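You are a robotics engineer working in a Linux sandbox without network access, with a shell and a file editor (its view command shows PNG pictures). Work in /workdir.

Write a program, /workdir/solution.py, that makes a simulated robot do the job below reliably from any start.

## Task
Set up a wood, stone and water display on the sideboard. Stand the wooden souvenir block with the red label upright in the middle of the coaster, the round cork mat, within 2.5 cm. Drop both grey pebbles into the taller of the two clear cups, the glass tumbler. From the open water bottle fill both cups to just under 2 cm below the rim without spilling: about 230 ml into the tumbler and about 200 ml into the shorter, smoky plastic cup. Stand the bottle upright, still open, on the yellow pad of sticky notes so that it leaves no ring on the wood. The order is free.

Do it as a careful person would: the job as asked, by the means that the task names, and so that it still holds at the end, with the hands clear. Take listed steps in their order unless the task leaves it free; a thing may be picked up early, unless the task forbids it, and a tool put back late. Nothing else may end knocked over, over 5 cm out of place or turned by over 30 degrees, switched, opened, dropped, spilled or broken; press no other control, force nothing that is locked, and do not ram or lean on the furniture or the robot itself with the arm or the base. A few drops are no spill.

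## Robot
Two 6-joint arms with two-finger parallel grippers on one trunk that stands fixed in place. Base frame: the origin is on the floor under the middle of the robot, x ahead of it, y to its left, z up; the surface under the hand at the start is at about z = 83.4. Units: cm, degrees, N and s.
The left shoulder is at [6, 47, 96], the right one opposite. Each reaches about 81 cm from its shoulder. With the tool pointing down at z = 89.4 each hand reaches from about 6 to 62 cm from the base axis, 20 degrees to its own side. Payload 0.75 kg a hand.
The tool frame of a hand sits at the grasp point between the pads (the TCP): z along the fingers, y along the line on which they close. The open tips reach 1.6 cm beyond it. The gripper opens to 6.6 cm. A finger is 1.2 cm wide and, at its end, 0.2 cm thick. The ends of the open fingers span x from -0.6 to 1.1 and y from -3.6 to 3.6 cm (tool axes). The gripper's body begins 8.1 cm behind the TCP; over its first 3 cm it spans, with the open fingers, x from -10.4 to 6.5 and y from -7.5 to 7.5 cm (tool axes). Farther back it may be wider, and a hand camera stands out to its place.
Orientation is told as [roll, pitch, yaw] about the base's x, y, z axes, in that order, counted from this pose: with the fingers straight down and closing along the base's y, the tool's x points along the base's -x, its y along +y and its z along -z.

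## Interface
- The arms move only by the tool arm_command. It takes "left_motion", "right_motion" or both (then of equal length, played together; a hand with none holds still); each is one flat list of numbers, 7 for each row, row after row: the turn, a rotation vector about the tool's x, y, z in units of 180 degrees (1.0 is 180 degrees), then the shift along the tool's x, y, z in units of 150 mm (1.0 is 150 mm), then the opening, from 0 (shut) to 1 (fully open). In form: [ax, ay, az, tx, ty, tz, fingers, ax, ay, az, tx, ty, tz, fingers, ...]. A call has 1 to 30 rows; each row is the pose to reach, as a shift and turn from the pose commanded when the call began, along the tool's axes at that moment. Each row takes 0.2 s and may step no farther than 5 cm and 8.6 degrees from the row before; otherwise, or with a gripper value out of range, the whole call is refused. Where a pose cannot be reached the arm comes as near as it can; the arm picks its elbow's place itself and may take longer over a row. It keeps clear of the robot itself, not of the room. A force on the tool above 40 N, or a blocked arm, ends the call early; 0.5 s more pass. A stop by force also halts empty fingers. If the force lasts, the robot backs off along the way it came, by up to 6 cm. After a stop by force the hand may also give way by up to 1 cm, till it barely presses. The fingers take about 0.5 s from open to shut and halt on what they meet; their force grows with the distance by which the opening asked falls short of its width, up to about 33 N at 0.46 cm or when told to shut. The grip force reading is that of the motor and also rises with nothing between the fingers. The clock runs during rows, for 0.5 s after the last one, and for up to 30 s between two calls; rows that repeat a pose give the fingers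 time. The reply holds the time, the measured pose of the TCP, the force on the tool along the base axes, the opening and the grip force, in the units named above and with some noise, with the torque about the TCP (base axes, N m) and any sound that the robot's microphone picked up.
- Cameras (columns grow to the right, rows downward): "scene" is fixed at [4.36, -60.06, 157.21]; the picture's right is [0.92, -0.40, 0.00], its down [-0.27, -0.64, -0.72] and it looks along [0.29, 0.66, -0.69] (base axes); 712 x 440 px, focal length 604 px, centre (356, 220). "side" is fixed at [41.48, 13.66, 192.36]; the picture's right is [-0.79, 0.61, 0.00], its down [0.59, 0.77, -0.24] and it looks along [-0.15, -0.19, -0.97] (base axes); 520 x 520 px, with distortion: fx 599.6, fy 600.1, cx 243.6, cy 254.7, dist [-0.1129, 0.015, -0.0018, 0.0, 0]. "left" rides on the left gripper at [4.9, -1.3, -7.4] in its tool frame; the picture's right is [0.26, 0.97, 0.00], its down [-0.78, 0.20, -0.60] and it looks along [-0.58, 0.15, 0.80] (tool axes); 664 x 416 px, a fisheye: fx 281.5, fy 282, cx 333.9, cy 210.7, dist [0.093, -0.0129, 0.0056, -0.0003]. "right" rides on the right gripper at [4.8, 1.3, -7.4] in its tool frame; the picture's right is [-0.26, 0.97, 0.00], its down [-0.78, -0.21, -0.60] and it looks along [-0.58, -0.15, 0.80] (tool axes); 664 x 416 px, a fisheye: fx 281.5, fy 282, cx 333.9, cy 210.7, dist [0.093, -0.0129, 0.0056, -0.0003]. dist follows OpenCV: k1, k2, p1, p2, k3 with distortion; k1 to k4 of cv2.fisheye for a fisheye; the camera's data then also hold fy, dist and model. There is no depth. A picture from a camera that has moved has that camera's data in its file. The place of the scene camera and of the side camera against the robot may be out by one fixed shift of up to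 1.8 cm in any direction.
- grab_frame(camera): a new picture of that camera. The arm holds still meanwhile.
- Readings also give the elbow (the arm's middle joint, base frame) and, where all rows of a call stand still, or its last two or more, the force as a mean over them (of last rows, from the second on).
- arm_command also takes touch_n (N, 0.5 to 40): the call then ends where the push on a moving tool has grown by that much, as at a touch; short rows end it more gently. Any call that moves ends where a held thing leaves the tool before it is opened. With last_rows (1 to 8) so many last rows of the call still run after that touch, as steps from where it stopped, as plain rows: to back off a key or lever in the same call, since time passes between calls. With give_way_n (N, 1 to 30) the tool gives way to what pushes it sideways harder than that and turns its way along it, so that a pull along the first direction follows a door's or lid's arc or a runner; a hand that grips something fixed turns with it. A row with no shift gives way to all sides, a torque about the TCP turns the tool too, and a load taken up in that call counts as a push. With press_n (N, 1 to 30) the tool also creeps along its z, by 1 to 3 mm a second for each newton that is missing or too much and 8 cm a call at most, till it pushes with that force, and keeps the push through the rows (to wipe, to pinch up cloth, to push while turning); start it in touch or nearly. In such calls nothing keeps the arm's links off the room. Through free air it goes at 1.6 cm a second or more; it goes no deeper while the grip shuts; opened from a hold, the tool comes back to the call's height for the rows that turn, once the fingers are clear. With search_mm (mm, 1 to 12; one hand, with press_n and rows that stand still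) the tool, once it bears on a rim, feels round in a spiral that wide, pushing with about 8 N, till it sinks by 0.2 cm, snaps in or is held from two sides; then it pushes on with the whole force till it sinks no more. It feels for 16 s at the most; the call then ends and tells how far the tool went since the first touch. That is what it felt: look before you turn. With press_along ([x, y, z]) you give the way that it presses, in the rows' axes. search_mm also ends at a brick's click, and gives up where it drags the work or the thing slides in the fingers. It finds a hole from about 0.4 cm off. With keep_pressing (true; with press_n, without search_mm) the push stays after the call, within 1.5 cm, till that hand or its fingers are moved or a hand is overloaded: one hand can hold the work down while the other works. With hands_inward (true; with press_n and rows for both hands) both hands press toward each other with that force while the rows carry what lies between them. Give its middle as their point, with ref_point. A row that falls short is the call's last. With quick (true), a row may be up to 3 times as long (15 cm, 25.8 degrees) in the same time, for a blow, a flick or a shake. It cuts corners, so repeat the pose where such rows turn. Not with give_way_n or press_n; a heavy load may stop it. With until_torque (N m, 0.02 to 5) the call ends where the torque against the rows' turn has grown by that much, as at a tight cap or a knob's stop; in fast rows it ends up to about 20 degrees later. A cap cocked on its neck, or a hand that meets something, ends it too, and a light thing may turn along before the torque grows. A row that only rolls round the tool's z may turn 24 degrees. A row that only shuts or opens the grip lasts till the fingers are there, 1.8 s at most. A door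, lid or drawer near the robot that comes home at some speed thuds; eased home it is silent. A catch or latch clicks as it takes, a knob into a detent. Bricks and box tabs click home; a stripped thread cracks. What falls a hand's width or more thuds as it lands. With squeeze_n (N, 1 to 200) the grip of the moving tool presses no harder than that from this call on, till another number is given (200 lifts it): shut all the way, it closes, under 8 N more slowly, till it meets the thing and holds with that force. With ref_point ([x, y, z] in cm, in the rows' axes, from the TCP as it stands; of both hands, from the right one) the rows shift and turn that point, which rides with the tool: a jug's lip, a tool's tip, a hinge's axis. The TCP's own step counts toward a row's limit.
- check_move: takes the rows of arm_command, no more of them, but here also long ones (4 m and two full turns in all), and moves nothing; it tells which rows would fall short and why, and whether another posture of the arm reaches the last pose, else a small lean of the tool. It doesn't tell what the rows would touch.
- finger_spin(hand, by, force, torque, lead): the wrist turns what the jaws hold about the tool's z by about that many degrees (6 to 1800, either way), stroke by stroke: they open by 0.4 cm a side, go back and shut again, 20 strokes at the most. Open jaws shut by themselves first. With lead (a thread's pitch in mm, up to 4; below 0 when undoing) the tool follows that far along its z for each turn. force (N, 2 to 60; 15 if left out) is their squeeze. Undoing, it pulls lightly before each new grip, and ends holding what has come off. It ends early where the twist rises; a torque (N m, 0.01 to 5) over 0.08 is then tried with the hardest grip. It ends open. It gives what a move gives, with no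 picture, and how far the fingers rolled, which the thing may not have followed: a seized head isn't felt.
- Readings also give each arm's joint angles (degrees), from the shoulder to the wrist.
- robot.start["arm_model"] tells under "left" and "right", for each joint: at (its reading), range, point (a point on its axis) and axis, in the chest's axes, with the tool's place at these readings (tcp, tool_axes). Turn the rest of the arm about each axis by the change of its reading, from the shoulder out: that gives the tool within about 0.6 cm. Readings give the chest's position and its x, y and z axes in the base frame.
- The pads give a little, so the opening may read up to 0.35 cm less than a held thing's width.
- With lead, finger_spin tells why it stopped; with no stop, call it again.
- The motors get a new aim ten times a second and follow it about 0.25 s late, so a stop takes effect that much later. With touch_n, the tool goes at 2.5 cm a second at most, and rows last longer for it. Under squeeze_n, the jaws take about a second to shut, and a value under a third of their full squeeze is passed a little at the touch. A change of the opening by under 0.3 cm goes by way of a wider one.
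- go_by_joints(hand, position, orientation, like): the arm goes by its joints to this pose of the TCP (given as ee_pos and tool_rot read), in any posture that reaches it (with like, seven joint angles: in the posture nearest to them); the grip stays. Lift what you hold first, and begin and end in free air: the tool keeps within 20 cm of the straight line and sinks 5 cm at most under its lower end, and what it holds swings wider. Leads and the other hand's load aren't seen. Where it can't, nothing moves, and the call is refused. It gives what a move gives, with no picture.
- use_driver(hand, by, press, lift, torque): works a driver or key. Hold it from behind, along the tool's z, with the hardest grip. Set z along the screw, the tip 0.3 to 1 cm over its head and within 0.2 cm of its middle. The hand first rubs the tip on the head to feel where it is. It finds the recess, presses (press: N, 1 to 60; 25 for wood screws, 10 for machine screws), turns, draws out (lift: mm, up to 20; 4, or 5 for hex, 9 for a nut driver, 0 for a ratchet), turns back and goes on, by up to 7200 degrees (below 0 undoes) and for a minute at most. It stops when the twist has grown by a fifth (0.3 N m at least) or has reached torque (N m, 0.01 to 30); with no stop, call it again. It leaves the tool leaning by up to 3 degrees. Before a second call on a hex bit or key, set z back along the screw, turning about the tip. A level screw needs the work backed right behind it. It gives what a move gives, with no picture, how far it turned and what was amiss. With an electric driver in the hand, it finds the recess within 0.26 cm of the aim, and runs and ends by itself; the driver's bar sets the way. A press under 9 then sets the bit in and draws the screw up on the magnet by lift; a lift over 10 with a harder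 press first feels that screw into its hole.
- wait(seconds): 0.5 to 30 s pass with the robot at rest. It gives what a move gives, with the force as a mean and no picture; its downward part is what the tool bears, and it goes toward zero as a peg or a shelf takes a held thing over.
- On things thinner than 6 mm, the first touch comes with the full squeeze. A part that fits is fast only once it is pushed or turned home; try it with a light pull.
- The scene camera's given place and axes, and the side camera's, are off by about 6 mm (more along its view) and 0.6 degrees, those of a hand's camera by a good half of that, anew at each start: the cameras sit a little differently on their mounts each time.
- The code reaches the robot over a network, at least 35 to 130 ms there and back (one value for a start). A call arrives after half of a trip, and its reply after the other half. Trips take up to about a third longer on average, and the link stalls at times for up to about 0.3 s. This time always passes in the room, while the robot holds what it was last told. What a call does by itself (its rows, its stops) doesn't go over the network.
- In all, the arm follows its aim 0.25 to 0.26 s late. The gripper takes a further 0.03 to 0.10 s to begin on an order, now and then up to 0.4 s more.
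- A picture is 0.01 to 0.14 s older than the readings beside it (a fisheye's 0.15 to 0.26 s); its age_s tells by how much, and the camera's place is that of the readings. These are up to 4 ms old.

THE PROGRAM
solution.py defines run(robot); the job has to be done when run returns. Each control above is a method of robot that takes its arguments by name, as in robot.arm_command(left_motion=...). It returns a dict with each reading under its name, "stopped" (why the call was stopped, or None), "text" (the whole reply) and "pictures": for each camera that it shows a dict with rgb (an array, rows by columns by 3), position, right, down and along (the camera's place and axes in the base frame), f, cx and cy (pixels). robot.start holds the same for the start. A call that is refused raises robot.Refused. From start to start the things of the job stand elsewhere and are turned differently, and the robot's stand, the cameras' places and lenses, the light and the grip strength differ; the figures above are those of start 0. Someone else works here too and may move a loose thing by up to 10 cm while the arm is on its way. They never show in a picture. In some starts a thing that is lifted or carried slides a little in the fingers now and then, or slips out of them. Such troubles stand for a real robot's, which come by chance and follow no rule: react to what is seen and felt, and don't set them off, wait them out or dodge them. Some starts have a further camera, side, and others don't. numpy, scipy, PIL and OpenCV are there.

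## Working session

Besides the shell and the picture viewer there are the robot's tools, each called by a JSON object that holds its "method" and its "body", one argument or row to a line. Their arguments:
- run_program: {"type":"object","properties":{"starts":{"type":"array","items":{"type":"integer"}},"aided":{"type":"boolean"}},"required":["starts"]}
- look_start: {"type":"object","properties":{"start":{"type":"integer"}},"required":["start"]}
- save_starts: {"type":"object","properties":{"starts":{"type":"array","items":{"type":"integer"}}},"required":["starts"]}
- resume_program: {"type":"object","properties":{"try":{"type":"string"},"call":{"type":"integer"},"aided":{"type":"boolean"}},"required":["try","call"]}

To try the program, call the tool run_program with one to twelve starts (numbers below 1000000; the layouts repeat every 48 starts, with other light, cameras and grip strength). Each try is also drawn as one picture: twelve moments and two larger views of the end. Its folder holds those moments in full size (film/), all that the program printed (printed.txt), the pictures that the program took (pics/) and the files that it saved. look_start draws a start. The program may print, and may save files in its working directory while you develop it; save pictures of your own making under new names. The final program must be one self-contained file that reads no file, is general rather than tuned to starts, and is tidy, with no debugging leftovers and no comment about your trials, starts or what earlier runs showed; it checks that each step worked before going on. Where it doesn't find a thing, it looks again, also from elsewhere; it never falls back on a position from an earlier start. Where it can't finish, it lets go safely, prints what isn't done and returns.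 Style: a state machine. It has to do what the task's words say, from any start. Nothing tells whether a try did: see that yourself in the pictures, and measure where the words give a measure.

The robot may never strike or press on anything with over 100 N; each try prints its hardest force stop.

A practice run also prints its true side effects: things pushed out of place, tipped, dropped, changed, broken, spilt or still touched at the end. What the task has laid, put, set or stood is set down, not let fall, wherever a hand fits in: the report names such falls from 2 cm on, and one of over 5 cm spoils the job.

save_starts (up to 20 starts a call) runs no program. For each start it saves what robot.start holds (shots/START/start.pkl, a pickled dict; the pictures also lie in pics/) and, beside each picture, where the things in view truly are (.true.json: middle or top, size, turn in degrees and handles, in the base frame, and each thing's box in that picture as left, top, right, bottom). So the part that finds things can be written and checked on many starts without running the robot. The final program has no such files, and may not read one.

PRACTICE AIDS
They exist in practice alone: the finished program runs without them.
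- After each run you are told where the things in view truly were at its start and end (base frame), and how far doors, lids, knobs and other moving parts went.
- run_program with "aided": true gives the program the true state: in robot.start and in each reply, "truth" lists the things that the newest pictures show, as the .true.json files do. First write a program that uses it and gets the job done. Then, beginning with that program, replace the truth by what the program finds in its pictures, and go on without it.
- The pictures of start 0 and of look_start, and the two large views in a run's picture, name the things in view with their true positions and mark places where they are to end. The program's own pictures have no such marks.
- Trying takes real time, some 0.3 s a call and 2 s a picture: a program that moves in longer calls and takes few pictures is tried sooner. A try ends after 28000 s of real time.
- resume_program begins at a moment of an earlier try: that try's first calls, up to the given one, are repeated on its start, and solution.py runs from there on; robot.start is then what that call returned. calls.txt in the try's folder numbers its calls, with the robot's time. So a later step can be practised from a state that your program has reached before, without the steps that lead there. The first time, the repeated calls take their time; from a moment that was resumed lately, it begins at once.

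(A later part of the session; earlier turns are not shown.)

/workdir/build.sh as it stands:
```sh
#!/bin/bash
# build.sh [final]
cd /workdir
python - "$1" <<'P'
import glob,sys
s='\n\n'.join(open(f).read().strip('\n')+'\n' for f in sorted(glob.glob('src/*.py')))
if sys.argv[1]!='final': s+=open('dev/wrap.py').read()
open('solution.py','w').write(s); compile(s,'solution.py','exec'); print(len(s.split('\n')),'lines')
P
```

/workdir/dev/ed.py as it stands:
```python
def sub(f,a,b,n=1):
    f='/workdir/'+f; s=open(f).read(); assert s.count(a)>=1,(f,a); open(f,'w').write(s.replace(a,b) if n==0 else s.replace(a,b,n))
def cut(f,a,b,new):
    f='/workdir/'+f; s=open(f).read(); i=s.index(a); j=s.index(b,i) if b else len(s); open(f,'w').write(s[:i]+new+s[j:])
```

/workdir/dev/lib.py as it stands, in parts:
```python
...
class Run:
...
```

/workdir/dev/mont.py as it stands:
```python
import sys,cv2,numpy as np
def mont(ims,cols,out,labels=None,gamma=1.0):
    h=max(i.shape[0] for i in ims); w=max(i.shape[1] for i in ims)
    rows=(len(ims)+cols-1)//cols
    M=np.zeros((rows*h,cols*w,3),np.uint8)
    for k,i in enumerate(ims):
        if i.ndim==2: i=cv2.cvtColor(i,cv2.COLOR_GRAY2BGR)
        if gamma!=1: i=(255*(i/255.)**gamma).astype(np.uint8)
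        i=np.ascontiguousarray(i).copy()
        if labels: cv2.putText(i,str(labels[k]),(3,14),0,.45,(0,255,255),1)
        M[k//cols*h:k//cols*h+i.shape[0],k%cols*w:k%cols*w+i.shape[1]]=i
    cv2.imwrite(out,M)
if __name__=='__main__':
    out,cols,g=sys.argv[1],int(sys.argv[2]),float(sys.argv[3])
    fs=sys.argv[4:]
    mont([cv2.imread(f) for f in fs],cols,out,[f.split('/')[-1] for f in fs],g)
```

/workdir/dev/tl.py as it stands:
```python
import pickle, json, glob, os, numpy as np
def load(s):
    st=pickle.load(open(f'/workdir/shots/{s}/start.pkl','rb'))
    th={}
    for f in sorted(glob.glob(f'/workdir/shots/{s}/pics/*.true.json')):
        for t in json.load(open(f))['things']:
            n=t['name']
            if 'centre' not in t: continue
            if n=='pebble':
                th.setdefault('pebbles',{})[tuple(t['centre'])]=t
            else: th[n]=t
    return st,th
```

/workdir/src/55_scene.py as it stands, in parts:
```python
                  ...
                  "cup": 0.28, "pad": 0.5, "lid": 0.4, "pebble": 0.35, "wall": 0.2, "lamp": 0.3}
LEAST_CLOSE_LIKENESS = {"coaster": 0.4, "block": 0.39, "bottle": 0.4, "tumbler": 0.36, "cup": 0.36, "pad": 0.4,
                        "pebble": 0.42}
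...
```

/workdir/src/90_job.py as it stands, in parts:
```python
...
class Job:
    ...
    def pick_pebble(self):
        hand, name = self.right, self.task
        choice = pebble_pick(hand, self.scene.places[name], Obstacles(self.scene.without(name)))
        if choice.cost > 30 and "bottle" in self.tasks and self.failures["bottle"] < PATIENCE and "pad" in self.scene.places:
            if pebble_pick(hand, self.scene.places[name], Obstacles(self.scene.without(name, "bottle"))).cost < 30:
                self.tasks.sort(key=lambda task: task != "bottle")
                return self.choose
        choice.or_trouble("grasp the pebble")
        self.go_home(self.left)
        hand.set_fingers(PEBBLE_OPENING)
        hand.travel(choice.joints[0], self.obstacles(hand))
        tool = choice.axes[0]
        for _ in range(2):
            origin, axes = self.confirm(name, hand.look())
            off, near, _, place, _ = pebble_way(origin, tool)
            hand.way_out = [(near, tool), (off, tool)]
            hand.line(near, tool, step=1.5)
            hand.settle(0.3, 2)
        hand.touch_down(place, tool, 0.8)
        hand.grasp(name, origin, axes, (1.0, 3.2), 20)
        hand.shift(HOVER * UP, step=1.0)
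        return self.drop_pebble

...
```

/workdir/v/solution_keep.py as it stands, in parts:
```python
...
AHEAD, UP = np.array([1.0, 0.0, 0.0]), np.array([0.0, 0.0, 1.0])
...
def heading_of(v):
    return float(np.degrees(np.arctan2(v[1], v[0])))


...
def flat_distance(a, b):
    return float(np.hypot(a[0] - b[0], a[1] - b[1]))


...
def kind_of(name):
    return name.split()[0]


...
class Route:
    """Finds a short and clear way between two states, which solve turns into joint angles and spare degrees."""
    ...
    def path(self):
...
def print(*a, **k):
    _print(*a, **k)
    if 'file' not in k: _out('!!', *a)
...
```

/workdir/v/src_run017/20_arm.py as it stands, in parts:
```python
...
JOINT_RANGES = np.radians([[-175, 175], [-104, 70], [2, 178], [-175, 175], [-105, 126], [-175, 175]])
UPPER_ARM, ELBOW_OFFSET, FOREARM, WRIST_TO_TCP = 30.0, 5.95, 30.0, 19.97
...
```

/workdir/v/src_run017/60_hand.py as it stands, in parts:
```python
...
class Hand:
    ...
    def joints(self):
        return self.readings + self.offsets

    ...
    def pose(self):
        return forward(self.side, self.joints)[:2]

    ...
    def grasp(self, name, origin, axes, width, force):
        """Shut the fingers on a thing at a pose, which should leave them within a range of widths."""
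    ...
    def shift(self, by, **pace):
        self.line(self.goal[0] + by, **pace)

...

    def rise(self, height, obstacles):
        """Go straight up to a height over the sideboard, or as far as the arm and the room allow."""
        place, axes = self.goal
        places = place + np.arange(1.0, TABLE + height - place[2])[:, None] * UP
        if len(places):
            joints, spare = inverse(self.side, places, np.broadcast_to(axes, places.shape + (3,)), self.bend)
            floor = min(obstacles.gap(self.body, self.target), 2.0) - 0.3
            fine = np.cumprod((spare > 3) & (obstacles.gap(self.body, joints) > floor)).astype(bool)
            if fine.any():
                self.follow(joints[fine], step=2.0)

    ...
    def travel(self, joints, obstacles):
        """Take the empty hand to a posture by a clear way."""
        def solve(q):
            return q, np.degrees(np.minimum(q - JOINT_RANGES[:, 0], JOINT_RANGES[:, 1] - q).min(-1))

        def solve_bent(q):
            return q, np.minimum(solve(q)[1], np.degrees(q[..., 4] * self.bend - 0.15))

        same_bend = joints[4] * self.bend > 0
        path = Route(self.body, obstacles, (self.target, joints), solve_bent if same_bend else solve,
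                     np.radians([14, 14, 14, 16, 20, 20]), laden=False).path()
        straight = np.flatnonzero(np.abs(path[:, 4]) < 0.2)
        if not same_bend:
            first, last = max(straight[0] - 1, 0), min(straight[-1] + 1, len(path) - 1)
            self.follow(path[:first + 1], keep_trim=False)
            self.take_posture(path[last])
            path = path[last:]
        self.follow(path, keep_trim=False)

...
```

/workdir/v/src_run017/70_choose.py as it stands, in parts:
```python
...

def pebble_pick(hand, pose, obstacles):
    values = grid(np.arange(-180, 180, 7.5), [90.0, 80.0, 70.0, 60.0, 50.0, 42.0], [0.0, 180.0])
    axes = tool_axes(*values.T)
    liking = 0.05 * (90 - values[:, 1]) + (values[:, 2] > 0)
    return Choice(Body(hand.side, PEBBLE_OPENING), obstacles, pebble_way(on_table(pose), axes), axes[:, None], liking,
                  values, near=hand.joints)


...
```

```bash
cd /workdir && awk '$1>=118 && $1<=132' runs/017_start136/dev.txt | cut -c1-330; python - <<'E'
exec(open('/workdir/dev/lib.py').read())
log=pickle.load(open('runs/017_start136/log.pkl','rb'))
for m in log['moves']:
    if m['side']=='left' and m['call']<135 and m['call']>28: print(m['call'],m['rows'],'aim',np.degrees(m['aim']).round(1),'read',np.degrees(m['readings']).round(1),'target',np.degrees(m['target']).round(1))
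print(np.degrees(JOINT_RANGES).round(0).T)
E
cat src/20_arm.py; sed -n 155,201p src/50_plan.py
```

```text
118 155.3 == aim_bottle tumbler
120 156.1    held v25 [0.64 0.63 0.56 0.53 0.47] change [ 0.23 -0.28  0.23] [-0.3  0.1  0. ] tilt 1.0 w 5.91 true tilt 0 centre err [-0.27 -0.53 -0.1 ]
120 156.1    choice pour into the tumbler cost 0.8 [ 97.5 -90.    1.2] q [ 78.  12. 139. -97.  78. 106.]
120 156.1    choice watch the tumbler cost 1.5 [-37.5  52.   30. ] q [ 89.  10.  89. -34.  59.  64.]
122 162.7    TEXT None ["left hand out of reach, approached as far as the arm can: row 4 (row 4: the arm can't take that pose from this posture; short by 2.5 cm and 3.0 degrees)"]
122 164.5 !! Trouble: the left arm stopped: a pose was out of reach.
122 164.5 == recover tumbler
123 165.4 == aim_bottle tumbler
125 166.2    held v26 [0.46 0.41 0.63 0.62 0.56] change [-0.38  0.17 -0.1 ] [0.6 1.6 0. ] tilt 2.2 w 5.91 true tilt 1 centre err [-0.35 -0.47 -0.27]
125 166.2    choice pour into the tumbler cost 0.8 [ 97.5 -90.    1.2] q [ 78.  12. 140. -99.  79. 106.]
125 166.2    choice watch the tumbler cost 1.5 [-37.5  52.   30. ] q [ 89.  10.  89. -34.  59.  64.]
128 173.8    spot tumbler v27 left range 33 scores [0.53 0.59 0.58 0.59 0.46] err [-0.66  0.08 -0.14] yaw -0 tilt 0.1
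132 181.5    held v28 [0.61 0.58 0.62 0.5  0.54] change [0.53 0.05 0.14] [ 0.  -2.3  0. ] tilt 44.6 w 5.90 true tilt 44 centre err [-0.11 -0.28 -0.07]
132 181.5    choice watch the tumbler cost 1.5 [-37.5  52.   30. ] q [ 89.  10.  89. -34.  59.  64.]
30 4 aim [ 69.8  26.7  38.9 -10.9 108.   55.9] read [ 70.2  26.8  39.2 -11.2 108.3  56.1] target [ 69.8  26.7  38.9 -10.9 108.   55.9]
31 1 aim [ 69.8  26.7  38.9 -10.9 108.   55.9] read [ 70.2  27.1  38.6 -11.3 108.5  56. ] target [ 69.8  26.7  38.9 -10.9 108.   55.9]
33 13 aim [ 10.5 -32.   97.8  -1.  109.3  10.1] read [ 11.2 -31.6  97.3  -1.5 109.3  10.3] target [ 10.5 -32.   97.8  -1.  109.3  10.1]
121 18 aim [ 59.3 -52.3  83.   23.7  78.9  58.7] read [ 55.5 -53.6  83.6  27.1  80.1  56.4] target [ 59.  -52.3  83.1  24.1  80.4  57.2]
122 18 aim [ 25.8 -47.1  81.4  56.7  89.1  44.9] read [ 25.8 -47.1  81.4  56.7  89.1  44.9] target [ 25.5 -47.   81.6  57.1  90.6  43.4]
126 20 aim [ 89.3  10.2  89.1 -34.5  57.9  65.2] read [ 89.2  10.2  90.1 -34.   57.8  64.8] target [ 89.   10.3  89.3 -34.   59.4  63.7]
127 1 aim [ 89.3  10.2  89.1 -34.5  57.9  65.2] read [ 89.2  10.3  90.  -34.2  57.8  64.8] target [ 89.   10.3  89.3 -34.   59.4  63.7]
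133 1 aim [ 89.3  10.2  89.1 -34.5  57.9  65.2] read [ 89.3  10.4  89.7 -34.2  57.8  64.8] target [ 89.   10.3  89.3 -34.   59.4  63.7]
[[-175. -104.    2. -175. -105. -175.]
 [ 175.   70.  178.  175.  126.  175.]]
# ---------------------------------------------------------------- the arms' kinematics

JOINT_RANGES = np.radians([[-175, 175], [-104, 70], [2, 178], [-175, 175], [-105, 126], [-175, 175]])
UPPER_ARM, ELBOW_OFFSET, FOREARM, WRIST_TO_TCP = 30.0, 5.95, 30.0, 19.97
SHOULDERS = {"left": np.array([6.0, 47.0, 96.0]), "right": np.array([6.0, -47.0, 96.0])}
JOINT_SIGNS = {"left": np.array([-1, 1, 1, -1, 1, -1]), "right": np.ones(6)}


def about(axis, angles):
    """Rotation matrices about the base's y (1) or z (2) axis, for angles of any array shape."""
    a, b = (axis + 1) % 3, (axis + 2) % 3
    matrix = np.zeros(np.shape(angles) + (3, 3))
    matrix[..., axis, axis] = 1
    matrix[..., a, a] = matrix[..., b, b] = np.cos(angles)
    matrix[..., b, a] = np.sin(angles)
    matrix[..., a, b] = -np.sin(angles)
    return matrix


def forward(side, joints):
    """The TCP, the tool's axes and the elbow for joint angles."""
    q = np.moveaxis(joints * JOINT_SIGNS[side], -1, 0)
    upper = about(2, q[0]) @ about(1, q[1])
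    elbow = SHOULDERS[side] + upper @ [ELBOW_OFFSET, 0, UPPER_ARM]
    fore = upper @ about(1, q[2])
    axes = fore @ about(2, q[3]) @ about(1, q[4]) @ about(2, q[5])
    return elbow + FOREARM * fore[..., 2] + WRIST_TO_TCP * axes[..., 2], axes, elbow


def inverse(side, place, axes, bend):
    """Joint angles for tool poses with the wrist bent one way (1) or the other (-1), and the degrees they spare."""
    wrist = place - WRIST_TO_TCP * axes[..., 2] - SHOULDERS[side]
    upper, lean = np.hypot(ELBOW_OFFSET, UPPER_ARM), np.arctan2(ELBOW_OFFSET, UPPER_ARM)
    cosine = ((wrist ** 2).sum(-1) - upper ** 2 - FOREARM ** 2) / (2 * upper * FOREARM)
    knee = np.arccos(np.clip(cosine, -1, 1))
    q1 = np.arctan2(wrist[..., 1], wrist[..., 0])
    q2 = (np.arctan2(np.hypot(wrist[..., 0], wrist[..., 1]), wrist[..., 2]) - lean
          - np.arctan2(FOREARM * np.sin(knee), upper + FOREARM * np.cos(knee)))
    hand = np.swapaxes(about(2, q1) @ about(1, q2 + knee + lean), -1, -2) @ axes
    joints = np.stack([q1, q2, knee + lean, np.arctan2(bend * hand[..., 1, 2], bend * hand[..., 0, 2]),
                       bend * np.arccos(np.clip(hand[..., 2, 2], -1, 1)),
                       np.arctan2(bend * hand[..., 2, 1], -bend * hand[..., 2, 0])], -1) * JOINT_SIGNS[side]
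    spare = np.minimum(joints - JOINT_RANGES[:, 0], JOINT_RANGES[:, 1] - joints).min(-1)
    spare_reach = upper + FOREARM - 0.5 - np.linalg.norm(wrist, axis=-1)
    return joints, np.minimum(np.degrees(np.minimum(spare, np.abs(joints[..., 4]) - 0.15)), 4.0 * spare_reach)
    def judge(self, corners, steps):
        """Cost, joint angles and gaps of ways through rows of corners. A way that will not do costs infinitely."""
        share = (np.arange(steps) / steps)[:, None]
        legs = corners[:, :-1, None] + np.diff(corners, axis=1)[:, :, None] * share
        joints, spare = self.solve(np.concatenate([legs.reshape(len(legs), -1, legs.shape[-1]), corners[:, -1:]], 1))
        tcp, gap = forward(self.body.side, joints)[0], self.obstacles.gap(self.body, joints)
        length = np.linalg.norm(np.diff(tcp, axis=1), axis=2) + 8 * np.linalg.norm(np.diff(joints, axis=1), axis=2)
        toll = 0.3 * np.minimum(strain(gap, spare, self.wanted_gap), 200) + self.laden * self.obstacles.exposure(tcp)
        fine = (gap.min(1) >= self.least_gap) & (spare.min(1) >= self.least_spare) & ~jumps(joints)
        return np.where(fine, (length * (1 + (toll[:, 1:] + toll[:, :-1]) / 2)).sum(1), np.inf), joints, gap

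    def rough(self, scale):
        """The corners of the cheapest way through a net of random states, if there is one."""
        start, goal = self.ends
        draws = start + (goal - start) * (CHANCE.uniform(size=(600, 1)) + CHANCE.normal(0, 0.12, (600, len(start))))
        draws += CHANCE.normal(size=draws.shape) * self.jitter * scale
        joints, spare = self.solve(draws)
        nodes = np.vstack([self.ends, draws[(spare > 4) & (self.obstacles.gap(self.body, joints) > 1.5)][:44]])
        pairs = np.array(list(itertools.combinations(range(len(nodes)), 2)))
        costs = np.zeros((len(nodes), len(nodes)))
        costs[tuple(pairs.T)] = self.judge(nodes[pairs], 12)[0] + 3
        previous, way = dijkstra(costs, directed=False, indices=1, return_predecessors=True)[1], [0]
        while way[-1] > 1 or len(way) == 1:
            way.append(previous[way[-1]])
        return nodes[way] if way[-1] == 1 else None

    def polished(self, corners):
        while len(corners) < 4:
            corners = np.insert(corners, 1, corners[:2].mean(0), axis=0)
        for scale in (0.6, 0.4, 0.25, 0.15):
            draws = CHANCE.normal(size=(90, *corners.shape)) + CHANCE.normal(size=(90, 1, corners.shape[1]))
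            draws[0] = draws[:, 0] = draws[:, -1] = 0
            ways = corners + 0.7 * scale * draws * self.jitter
            corners = ways[np.argmin(self.judge(ways, 12)[0])]
        return corners

    def path(self):
        cost, joints, gap = self.judge(self.ends[None], 90)
        if cost[0] < np.inf and gap.min() >= self.wanted_gap and not self.laden:
            return joints[0]
        for scale in (1.0, 1.8, 1.4, 2.6, 2.0):
            corners = self.rough(scale)
            if corners is not None:
                cost, joints, _ = self.judge(self.polished(corners)[None], 30)
                if cost[0] < np.inf:
                    return joints[0]
        raise Trouble(f"no clear way for the {self.body.side} arm")
```

```bash
cd /workdir && python - <<'E'
exec(open('/workdir/dev/lib.py').read())
for d in sorted(glob.glob('runs/01[367]*')):
    if not os.path.exists(d+'/log.pkl'): continue
    R=Run(d.split('/')[1]); o=''; seen=set()
    for e in R.events:
        if e['kind']=='spot' and kind_of(e['name'])=='pebble' and e['name'] not in seen and e['result']:
            seen.add(e['name']); r=R.recs[e['view']]; p=r['places'][e['name']]
            t=min((t for t in r['truth'] if t['name']=='pebble'),key=lambda t:flat_distance(t['centre'],p)); y=t['yaw']+90*(t['size'][1]>t['size'][0])
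            w=lambda a:(a+90)%180-90
            o+='  %s survey %+3.0f close %+3.0f'%(t['size'],w(np.degrees(p[2])-y),w(heading_of(e['result'][1][:,0])-y))
    print(R.name[-3:],o)
E
```

```text
116   [2.0, 2.3, 1.3] survey -37 close -37  [2.8, 2.1, 1.3] survey -54 close -54
117   [2.0, 2.3, 1.3] survey +88 close +88  [2.8, 2.1, 1.3] survey +75 close +75
118   [2.0, 2.3, 1.3] survey  +6 close  +6  [2.8, 2.1, 1.3] survey +72 close +72
119   [2.0, 2.3, 1.3] survey +82 close +82  [2.8, 2.1, 1.3] survey -71 close -71
120   [2.0, 2.3, 1.3] survey -50 close -50  [2.8, 2.1, 1.3] survey  -4 close  -4
121   [2.0, 2.3, 1.3] survey -53 close -53  [2.8, 2.1, 1.3] survey +81 close +81
122   [2.8, 2.1, 1.3] survey -22 close -22  [2.0, 2.3, 1.3] survey +78 close +78
124   [2.0, 2.3, 1.3] survey  +6 close  +6  [2.8, 2.1, 1.3] survey +41 close +41
127   [2.0, 2.3, 1.3] survey -71 close -71  [2.8, 2.1, 1.3] survey  -8 close  -8
128   [2.8, 2.1, 1.3] survey  +4 close  +4  [2.0, 2.3, 1.3] survey  +3 close  +3
129   [2.0, 2.3, 1.3] survey  -1 close  -1  [2.8, 2.1, 1.3] survey  +3 close  +3
130   [2.0, 2.3, 1.3] survey  -2 close  -2  [2.8, 2.1, 1.3] survey +38 close -20
128   [2.8, 2.1, 1.3] survey  +4 close  +3  [2.0, 2.3, 1.3] survey  +3 close  +2
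131   [2.0, 2.3, 1.3] survey  +5 close  +5  [2.8, 2.1, 1.3] survey  -4 close  -3
132   [2.0, 2.3, 1.3] survey +13 close +13  [2.8, 2.1, 1.3] survey  +6 close  +6
133   [2.0, 2.3, 1.3] survey  +3 close  +4  [2.8, 2.1, 1.3] survey +10 close  +9
134   [2.0, 2.3, 1.3] survey +16 close +16  [2.8, 2.1, 1.3] survey  -1 close  -1
135   [2.0, 2.3, 1.3] survey +10 close +10  [2.8, 2.1, 1.3] survey  +2 close  +2
136   [2.0, 2.3, 1.3] survey  -6 close  -6  [2.8, 2.1, 1.3] survey +10 close  +9
137   [2.0, 2.3, 1.3] survey  +9 close  +8  [2.8, 2.1, 1.3] survey  +5 close  +3
```

```bash
cd /workdir && python - <<'E'
exec(open('/workdir/dev/ed.py').read())
A='src/20_arm.py'
sub(A,'''def inverse(side''','''def spare_of(joints):
    """The degrees that a posture spares to the joints' ends, and to where the wrist stands right over the shoulder."""
    shoulder, elbow = joints[..., 1], joints[..., 2]
    outward = ELBOW_OFFSET * np.cos(shoulder) + UPPER_ARM * np.sin(shoulder) + FOREARM * np.sin(shoulder + elbow)
    ends = np.minimum(joints - JOINT_RANGES[:, 0], JOINT_RANGES[:, 1] - joints).min(-1)
    return np.minimum(np.degrees(ends), 3.0 * (outward - 5.0))


def inverse(side''')
cut(A,'    spare = np.minimum(joints - JOINT_RANGES[:, 0], JOINT_RANGES[:, 1] - joints).min(-1)\n    spare_reach',None,'''    spare_reach = 4.0 * (upper + FOREARM - 0.5 - np.linalg.norm(wrist, axis=-1))
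    return joints, np.minimum(np.minimum(spare_of(joints), spare_reach), np.degrees(np.abs(joints[..., 4]) - 0.15))


''')
H='src/60_hand.py'
cut(H,'        def solve(q):\n            return q, np.degrees','        straight = ','''        same_bend = joints[4] * self.bend > 0

        def solve(q):
            return q, np.minimum(spare_of(q), np.degrees(q[..., 4] * self.bend - 0.15) if same_bend else 90.0)

        path = Route(self.body, obstacles, (self.target, joints), solve, np.radians([14, 14, 14, 16, 20, 20]),
                     laden=False).path()
''')
sub(H,'''    def rise(self''','''    def ease(self):
        """Take the push off the fingertips, which the joints' friction keeps up, so that they can slide."""
        for _ in range(3):
            if self.force[2] > 1.0:
                self.shift(0.3 * UP)

    def rise(self''')
J='src/90_job.py'
sub(J,'''        hand.grasp(name, origin, axes, (1.0, 3.2), 20)''','''        hand.ease()
        hand.grasp(name, origin, axes, (1.0, 3.2), 30)''')
C='src/70_choose.py'
sub(C,'''def pebble_pick(hand, pose, obstacles):
''','''def pebble_pick(hand, pose, obstacles):
    """How to grasp a pebble, best across its narrow way."""
''')
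sub(C,'''    liking = 0.05 * (90 - values[:, 1]) + (values[:, 2] > 0)
''','''    liking = 0.05 * (90 - values[:, 1]) + (values[:, 2] > 0) + 2.5 * np.sin(np.radians(values[:, 0]) - pose[2]) ** 2
''')
E
tail -c 200 src/20_arm.py | cat -A | tail -3; ./build.sh; cat dev/t60.py | cut -c1-250; python dev/crop.py 4 60 3 017_start135:47,53:cup 017_start135:47,53:cup-
```

```text
    return joints, np.minimum(np.minimum(spare_of(joints), spare_reach), np.degrees(np.abs(joints[..., 4]) - 0.15))$
$
$
2128 lines
# replay spots, compact: t60.py RUNS kinds [shift]  (shift: pretend the thing was known to be elsewhere)
import os
os.environ['OMP_NUM_THREADS']=os.environ['OPENBLAS_NUM_THREADS']='1'
exec(open('/workdir/dev/lib.py').read())
import multiprocessing; cv2.setNumThreads(1)
L=[]; _l=Shape.likeness
def lk(*a,**k):
    r=_l(*a,**k)
    if len(r)==1: L.append(r[0])
    return r
Shape.likeness=lk
def one(d):
    R=Run(d.split('/')[1]); out=[]; rng=np.random.default_rng(R.start)
    for e in R.events:
        if e['kind']=='spot' and kind_of(e['name']) in sys.argv[2].split(','):
            v=R.view(e['view']); S=Scene(); S.places={k:p.copy() for k,p in v.rec['places'].items()}; n=e['name']; L.clear()
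            if v.rec['state'] in('check_stand','check_pebble') or n not in S.places: continue
            t=true_frame(v,n)
            if t is None or flat_distance(t[0],S.places[n])>2.5 or (n=='block' and abs(S.places[n][2])>2): continue
            for side,(load,grip,q) in v.rec['loads'].items():
                if load in LOAD_BALLS and load!=n: tcp,tool,_=forward(side,q); v=v.hiding(load,tcp+tool@grip[0],tool@grip[1])
            if len(sys.argv)>3: S.places[n][:2]+=heading_vector(rng.uniform(0,360))[:2]*rng.uniform(4,10)
            r=S.spot(n,v); s=np.sort(L)[::-1]
            out.append((kind_of(n),R.name[:3]+'/'+R.name[-3:]+'v%d'%v.number,s[0],(s>s[0]-.04).sum(),flat_distance(r[0],t[0]) if r else -1,flat_distance(r[0],S.places[n]) if r else -1))
    return out
if __name__=='__main__':
    with multiprocessing.Pool(2) as P: A=[x for o in P.map(one,[d for d in sorted(glob.glob('runs/'+sys.argv[1])) if os.path.exists(d+'/log.pkl') and os.path.exists(d+'/pics')],1) for x in o]
    for k in sys.argv[2].split(','):
        a=[x for x in A if x[0]==k]
        if len(sys.argv)>3: print(k,len(a),'accepted:',' '.join('%s %.2f'%(x[1],x[2]) for x in a if 0<=x[5]<2.2),'| false scores',np.sort([x[2] for x in a if not 0<=x[4]<1.8])[::-1][:8])
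        else: print(k,len(a),'median %.2f'%np.median([x[2] for x in a]),'single hits',sum(x[3]==1 for x in a),'lowest:',' '.join('%s %.2f'%(x[1],x[2]) for x in sorted(a,key=lambda x:x[2])[:5]),'| bad:',' '.join('%s %.2f e%.1f'%(x[1],x[2],x[4]) for x 
```

View /workdir/v/a.png

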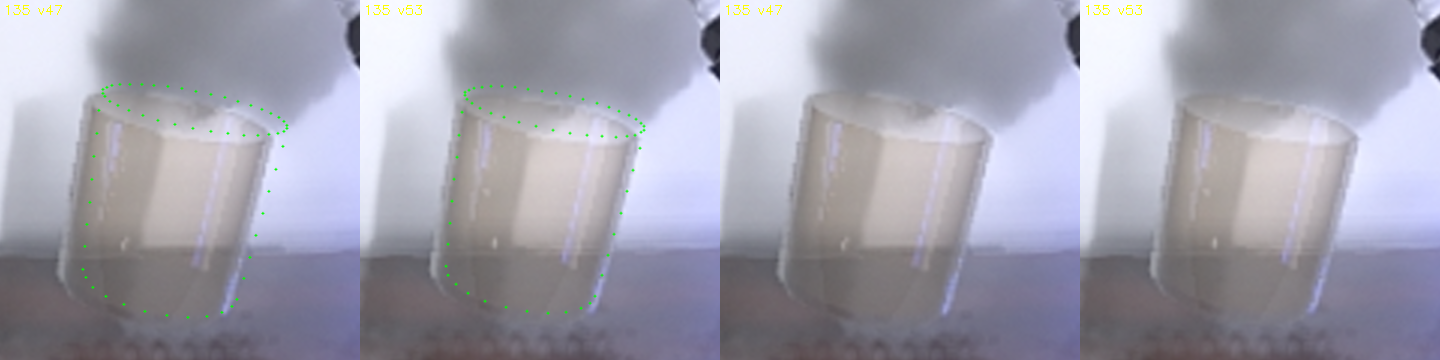

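```bash
cd /workdir && timeout 560 python dev/t60.py '01[367]*' cup,tumbler shift | cut -c1-300
```

```text
cup 48 accepted:  | false scores [0.41 0.34 0.3  0.29 0.27 0.24 0.24 0.23]
tumbler 102 accepted: 013/124v28 0.36 013/127v20 0.44 | false scores [0.44 0.36 0.34 0.33 0.32 0.32 0.32 0.32]
```

```bash
cd /workdir && sed -i 's/"tumbler": 0.36, "cup": 0.36/"tumbler": 0.4, "cup": 0.31/' src/55_scene.py && for r in 137 134 131; do sed -n '/== place_bottle/,$p' runs/017_start$r/dev.txt | grep -v "==" | cut -c1-175; grep -o "pad [0-9.]*\[[^]]*\]" runs/017_start$r/dev.txt | head -1; done
```

```text
267 335.1    choice stand the bottle on the pad cost 0.0 0.09 q [  42.   20.  113. -111.   36.  131.]
270 341.2    choice watch the pad cost 2.0 [-60.  45.  30.] q [ 53.  32.  72.   9.  31. -13.]
273 344.4    spot pad v56 left range 30 scores [0.76 0.75 0.75 0.6  0.6 ] err [-0.33 -0.4  -0.08] yaw 45 tilt 0.1
275 345.7    held v57 [0.6  0.6  0.59 0.47 0.56] change [ 0.06 -0.03  0.01] [-0.1 -0.4  0. ] tilt 0.6 w 5.96 true tilt 0 centre err [ 0.81 -0.58  0.02]
288 357.6    touch_down right err [ 0.08  0.06 -0.03] 1.0deg F [2. 2. 2.] w 5.93 above [0.08 0.06 0.13]
289 358.8    release right err [-0.07  0.07 -0.34] 0.3deg F [1. 3. 1.] w 6.56
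291 363.0    choice look for the bottle cost 0.6 [ 0. 70. 30.] q [ 43.  10.  69. -14.  87.  42.]
294 368.2    TRUTH MOVED water bottle [51.9, -19.9, 98.6] -> [51.8, -19.7, 95.1] tilt 0
294 368.2    choice look for the bottle cost 1.4 [60. 60. 30.] q [ 11.  -2.  91.  23.  72. -52.]
297 373.0    refind bottle [58, 59]  0.56[ 52.5 -20.2   0. ]; 0.62[ 52.2 -20.3   0. ]; -> [ 52.19 -20.35   0.  ] truth [ 51.8 -19.7  84.4]
297 373.0    spot pad v58 right range 39 scores [0.53 0.52 0.52 0.52 0.52] err [-0.41 -0.56  0.17] yaw 47 tilt 0.2
299 382.8 real 980 s, cpu 58 s, pictures 60
pad 0.83[-0.4 -0.5]
272 320.8    choice stand the bottle on the pad cost 0.0 -0.09 q [ 44.  25. 112.  65. -55. -39.]
274 325.6    choice watch the pad cost 1.8 [-75.  45.  30.] q [ 46.  42.  57.  30.  45. -44.]
277 329.2    spot pad v59 left range 31 scores [0.64 0.57 0.57 0.63 0.59] err [ 0.42 -0.62  0.28] yaw 72 tilt 0.4
279 330.4    held v60 [0.6  0.47 0.47 0.5  0.55] change [ 0.   -0.01  0.38] [ 0.   0.7 -0. ] tilt 1.2 w 5.89 true tilt 1 centre err [ 0.88  0.58 -0.01]
293 342.1    touch_down right err [ 0.03  0.06 -0.28] 0.8deg F [-2. -0.  1.] w 5.89 above [ 0.03  0.06 -0.03]
294 343.3    release right err [-0.08 -0.15 -0.7 ] 1.0deg F [-2. -1.  1.] w 6.61
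296 347.3    choice look for the bottle cost 0.7 [45. 70. 30.] q [ 20.   2.  79.   8.  81. -25.]
301 354.4    TRUTH MOVED water bottle [52.7, -23.0, 98.7] -> [52.7, -23.1, 95.1] tilt 0
301 354.4    choice look for the bottle cost 0.9 [-22.5  70.   30. ] q [ 46.  21.  52. -19.  99.  64.]
304 359.7    refind bottle [61, 62]  0.55[ 53.5 -22.9   0. ]; 0.67[ 52.9 -22.9   0. ]; -> [ 52.86 -22.88   0.  ] truth [ 52.7 -23.1  84.4]
304 359.7    spot pad v61 right range 38 scores [0.49 0.49 0.5  0.49 0.49] err [0.31 0.   0.18] yaw 70 tilt 0.3
306 369.3 real 952 s, cpu 59 s, pictures 63
pad 0.78[0.1 0.2]
331 395.6    choice stand the bottle on the pad cost 0.0 -0.17 q [  43.   22.  117. -110.   56.  140.]
332 399.6    choice watch the pad cost 2.8 [-52.5  45.   40. ] q [ 64.  22.  80. -15.  34.  20.]
335 402.1    spot pad v64 left range 40 scores [0.69 0.69 0.7  0.7  0.7 ] err [ 1.09 -0.36  0.08] yaw -5 tilt 0.2
337 403.3    held v65 [0.59 0.43 0.6  0.56 0.41] change [-0.01  0.03 -0.04] [ 0.1 -0.1  0. ] tilt 0.2 w 5.84 true tilt 2 centre err [0.51 0.57 0.44]
349 413.5    touch_down right err [ 0.13 -0.02 -0.25] 1.0deg F [3. 3. 1.] w 5.84 above [ 0.13 -0.02  0.6 ]
350 414.6    release right err [-0.02 -0.23 -0.71] 0.7deg F [ 1. -1. -1.] w 6.58
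352 418.8    choice look for the bottle cost 0.5 [-22.5  70.   30. ] q [ 44.  14.  62. -18.  95.  63.]
355 423.4    TRUTH MOVED water bottle [51.4, -25.9, 98.2] -> [51.4, -26.1, 95.1] tilt 0
355 423.4    choice look for the bottle cost 0.6 [60. 70. 30.] q [ 11.   3.  77.  15.  86. -48.]
358 428.7    refind bottle [66, 67]  0.50[ 51.6 -25.5   0. ]; 0.67[ 51.3 -25.5   0. ]; -> [ 51.34 -25.53   0.  ] truth [ 51.4 -26.1  84.4]
358 428.7    spot pad v66 right range 39 scores [0.53 0.52 0.52 0.53 0.52] err [-0.06  0.49  0.07] yaw -4 tilt 0.1
360 437.5 real 1013 s, cpu 61 s, pictures 68
pad 0.81[0.1 0.4]
```

```bash
cd /workdir && python - <<'E'
exec(open('/workdir/dev/ed.py').read())
import sys; sys.path.insert(0,'dev')
from tl import load
o=[]
for s in range(48):
    st,T=load(s)
    T=T if isinstance(T,list) else list(T.values()) if isinstance(T,dict) else T
    if s==0: print(type(T),str(T)[:300])
    break
E
cat dev/tl.py | head -20; ./build.sh && timeout 570 python dev/mock.py 0-47 2 q | cut -c1-220
```

```text
<class 'list'> [{'name': 'wooden souvenir block', 'centre': [28.3, 3.5, 89.7], 'size': [11.8, 5.0, 12.5], 'yaw': -90.0, 'tilt': 0, 'foot_top_z': [83.4, 95.9], 'box': [240, 266, 295, 339]}, {(36.8, -9.6, 84.1): {'name': 'pebble', 'centre': [36.8, -9.6, 84.1], 'size': [2.8, 2.1, 1.3], 'yaw': 67.0, 'tilt': 0, 'foot_t
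import pickle, json, glob, os, numpy as np
def load(s):
    st=pickle.load(open(f'/workdir/shots/{s}/start.pkl','rb'))
    th={}
    for f in sorted(glob.glob(f'/workdir/shots/{s}/pics/*.true.json')):
        for t in json.load(open(f))['things']:
            n=t['name']
            if 'centre' not in t: continue
            if n=='pebble':
                th.setdefault('pebbles',{})[tuple(t['centre'])]=t
            else: th[n]=t
    return st,th
2128 lines
 3/2 ok   t317 cpu 12 pics42 pitch 8 tilt45 gap(-0.1, 'chest', 'pick_block', 'right') cost(25, 'grasp the pebble') 0 
failed 0 of 48
```

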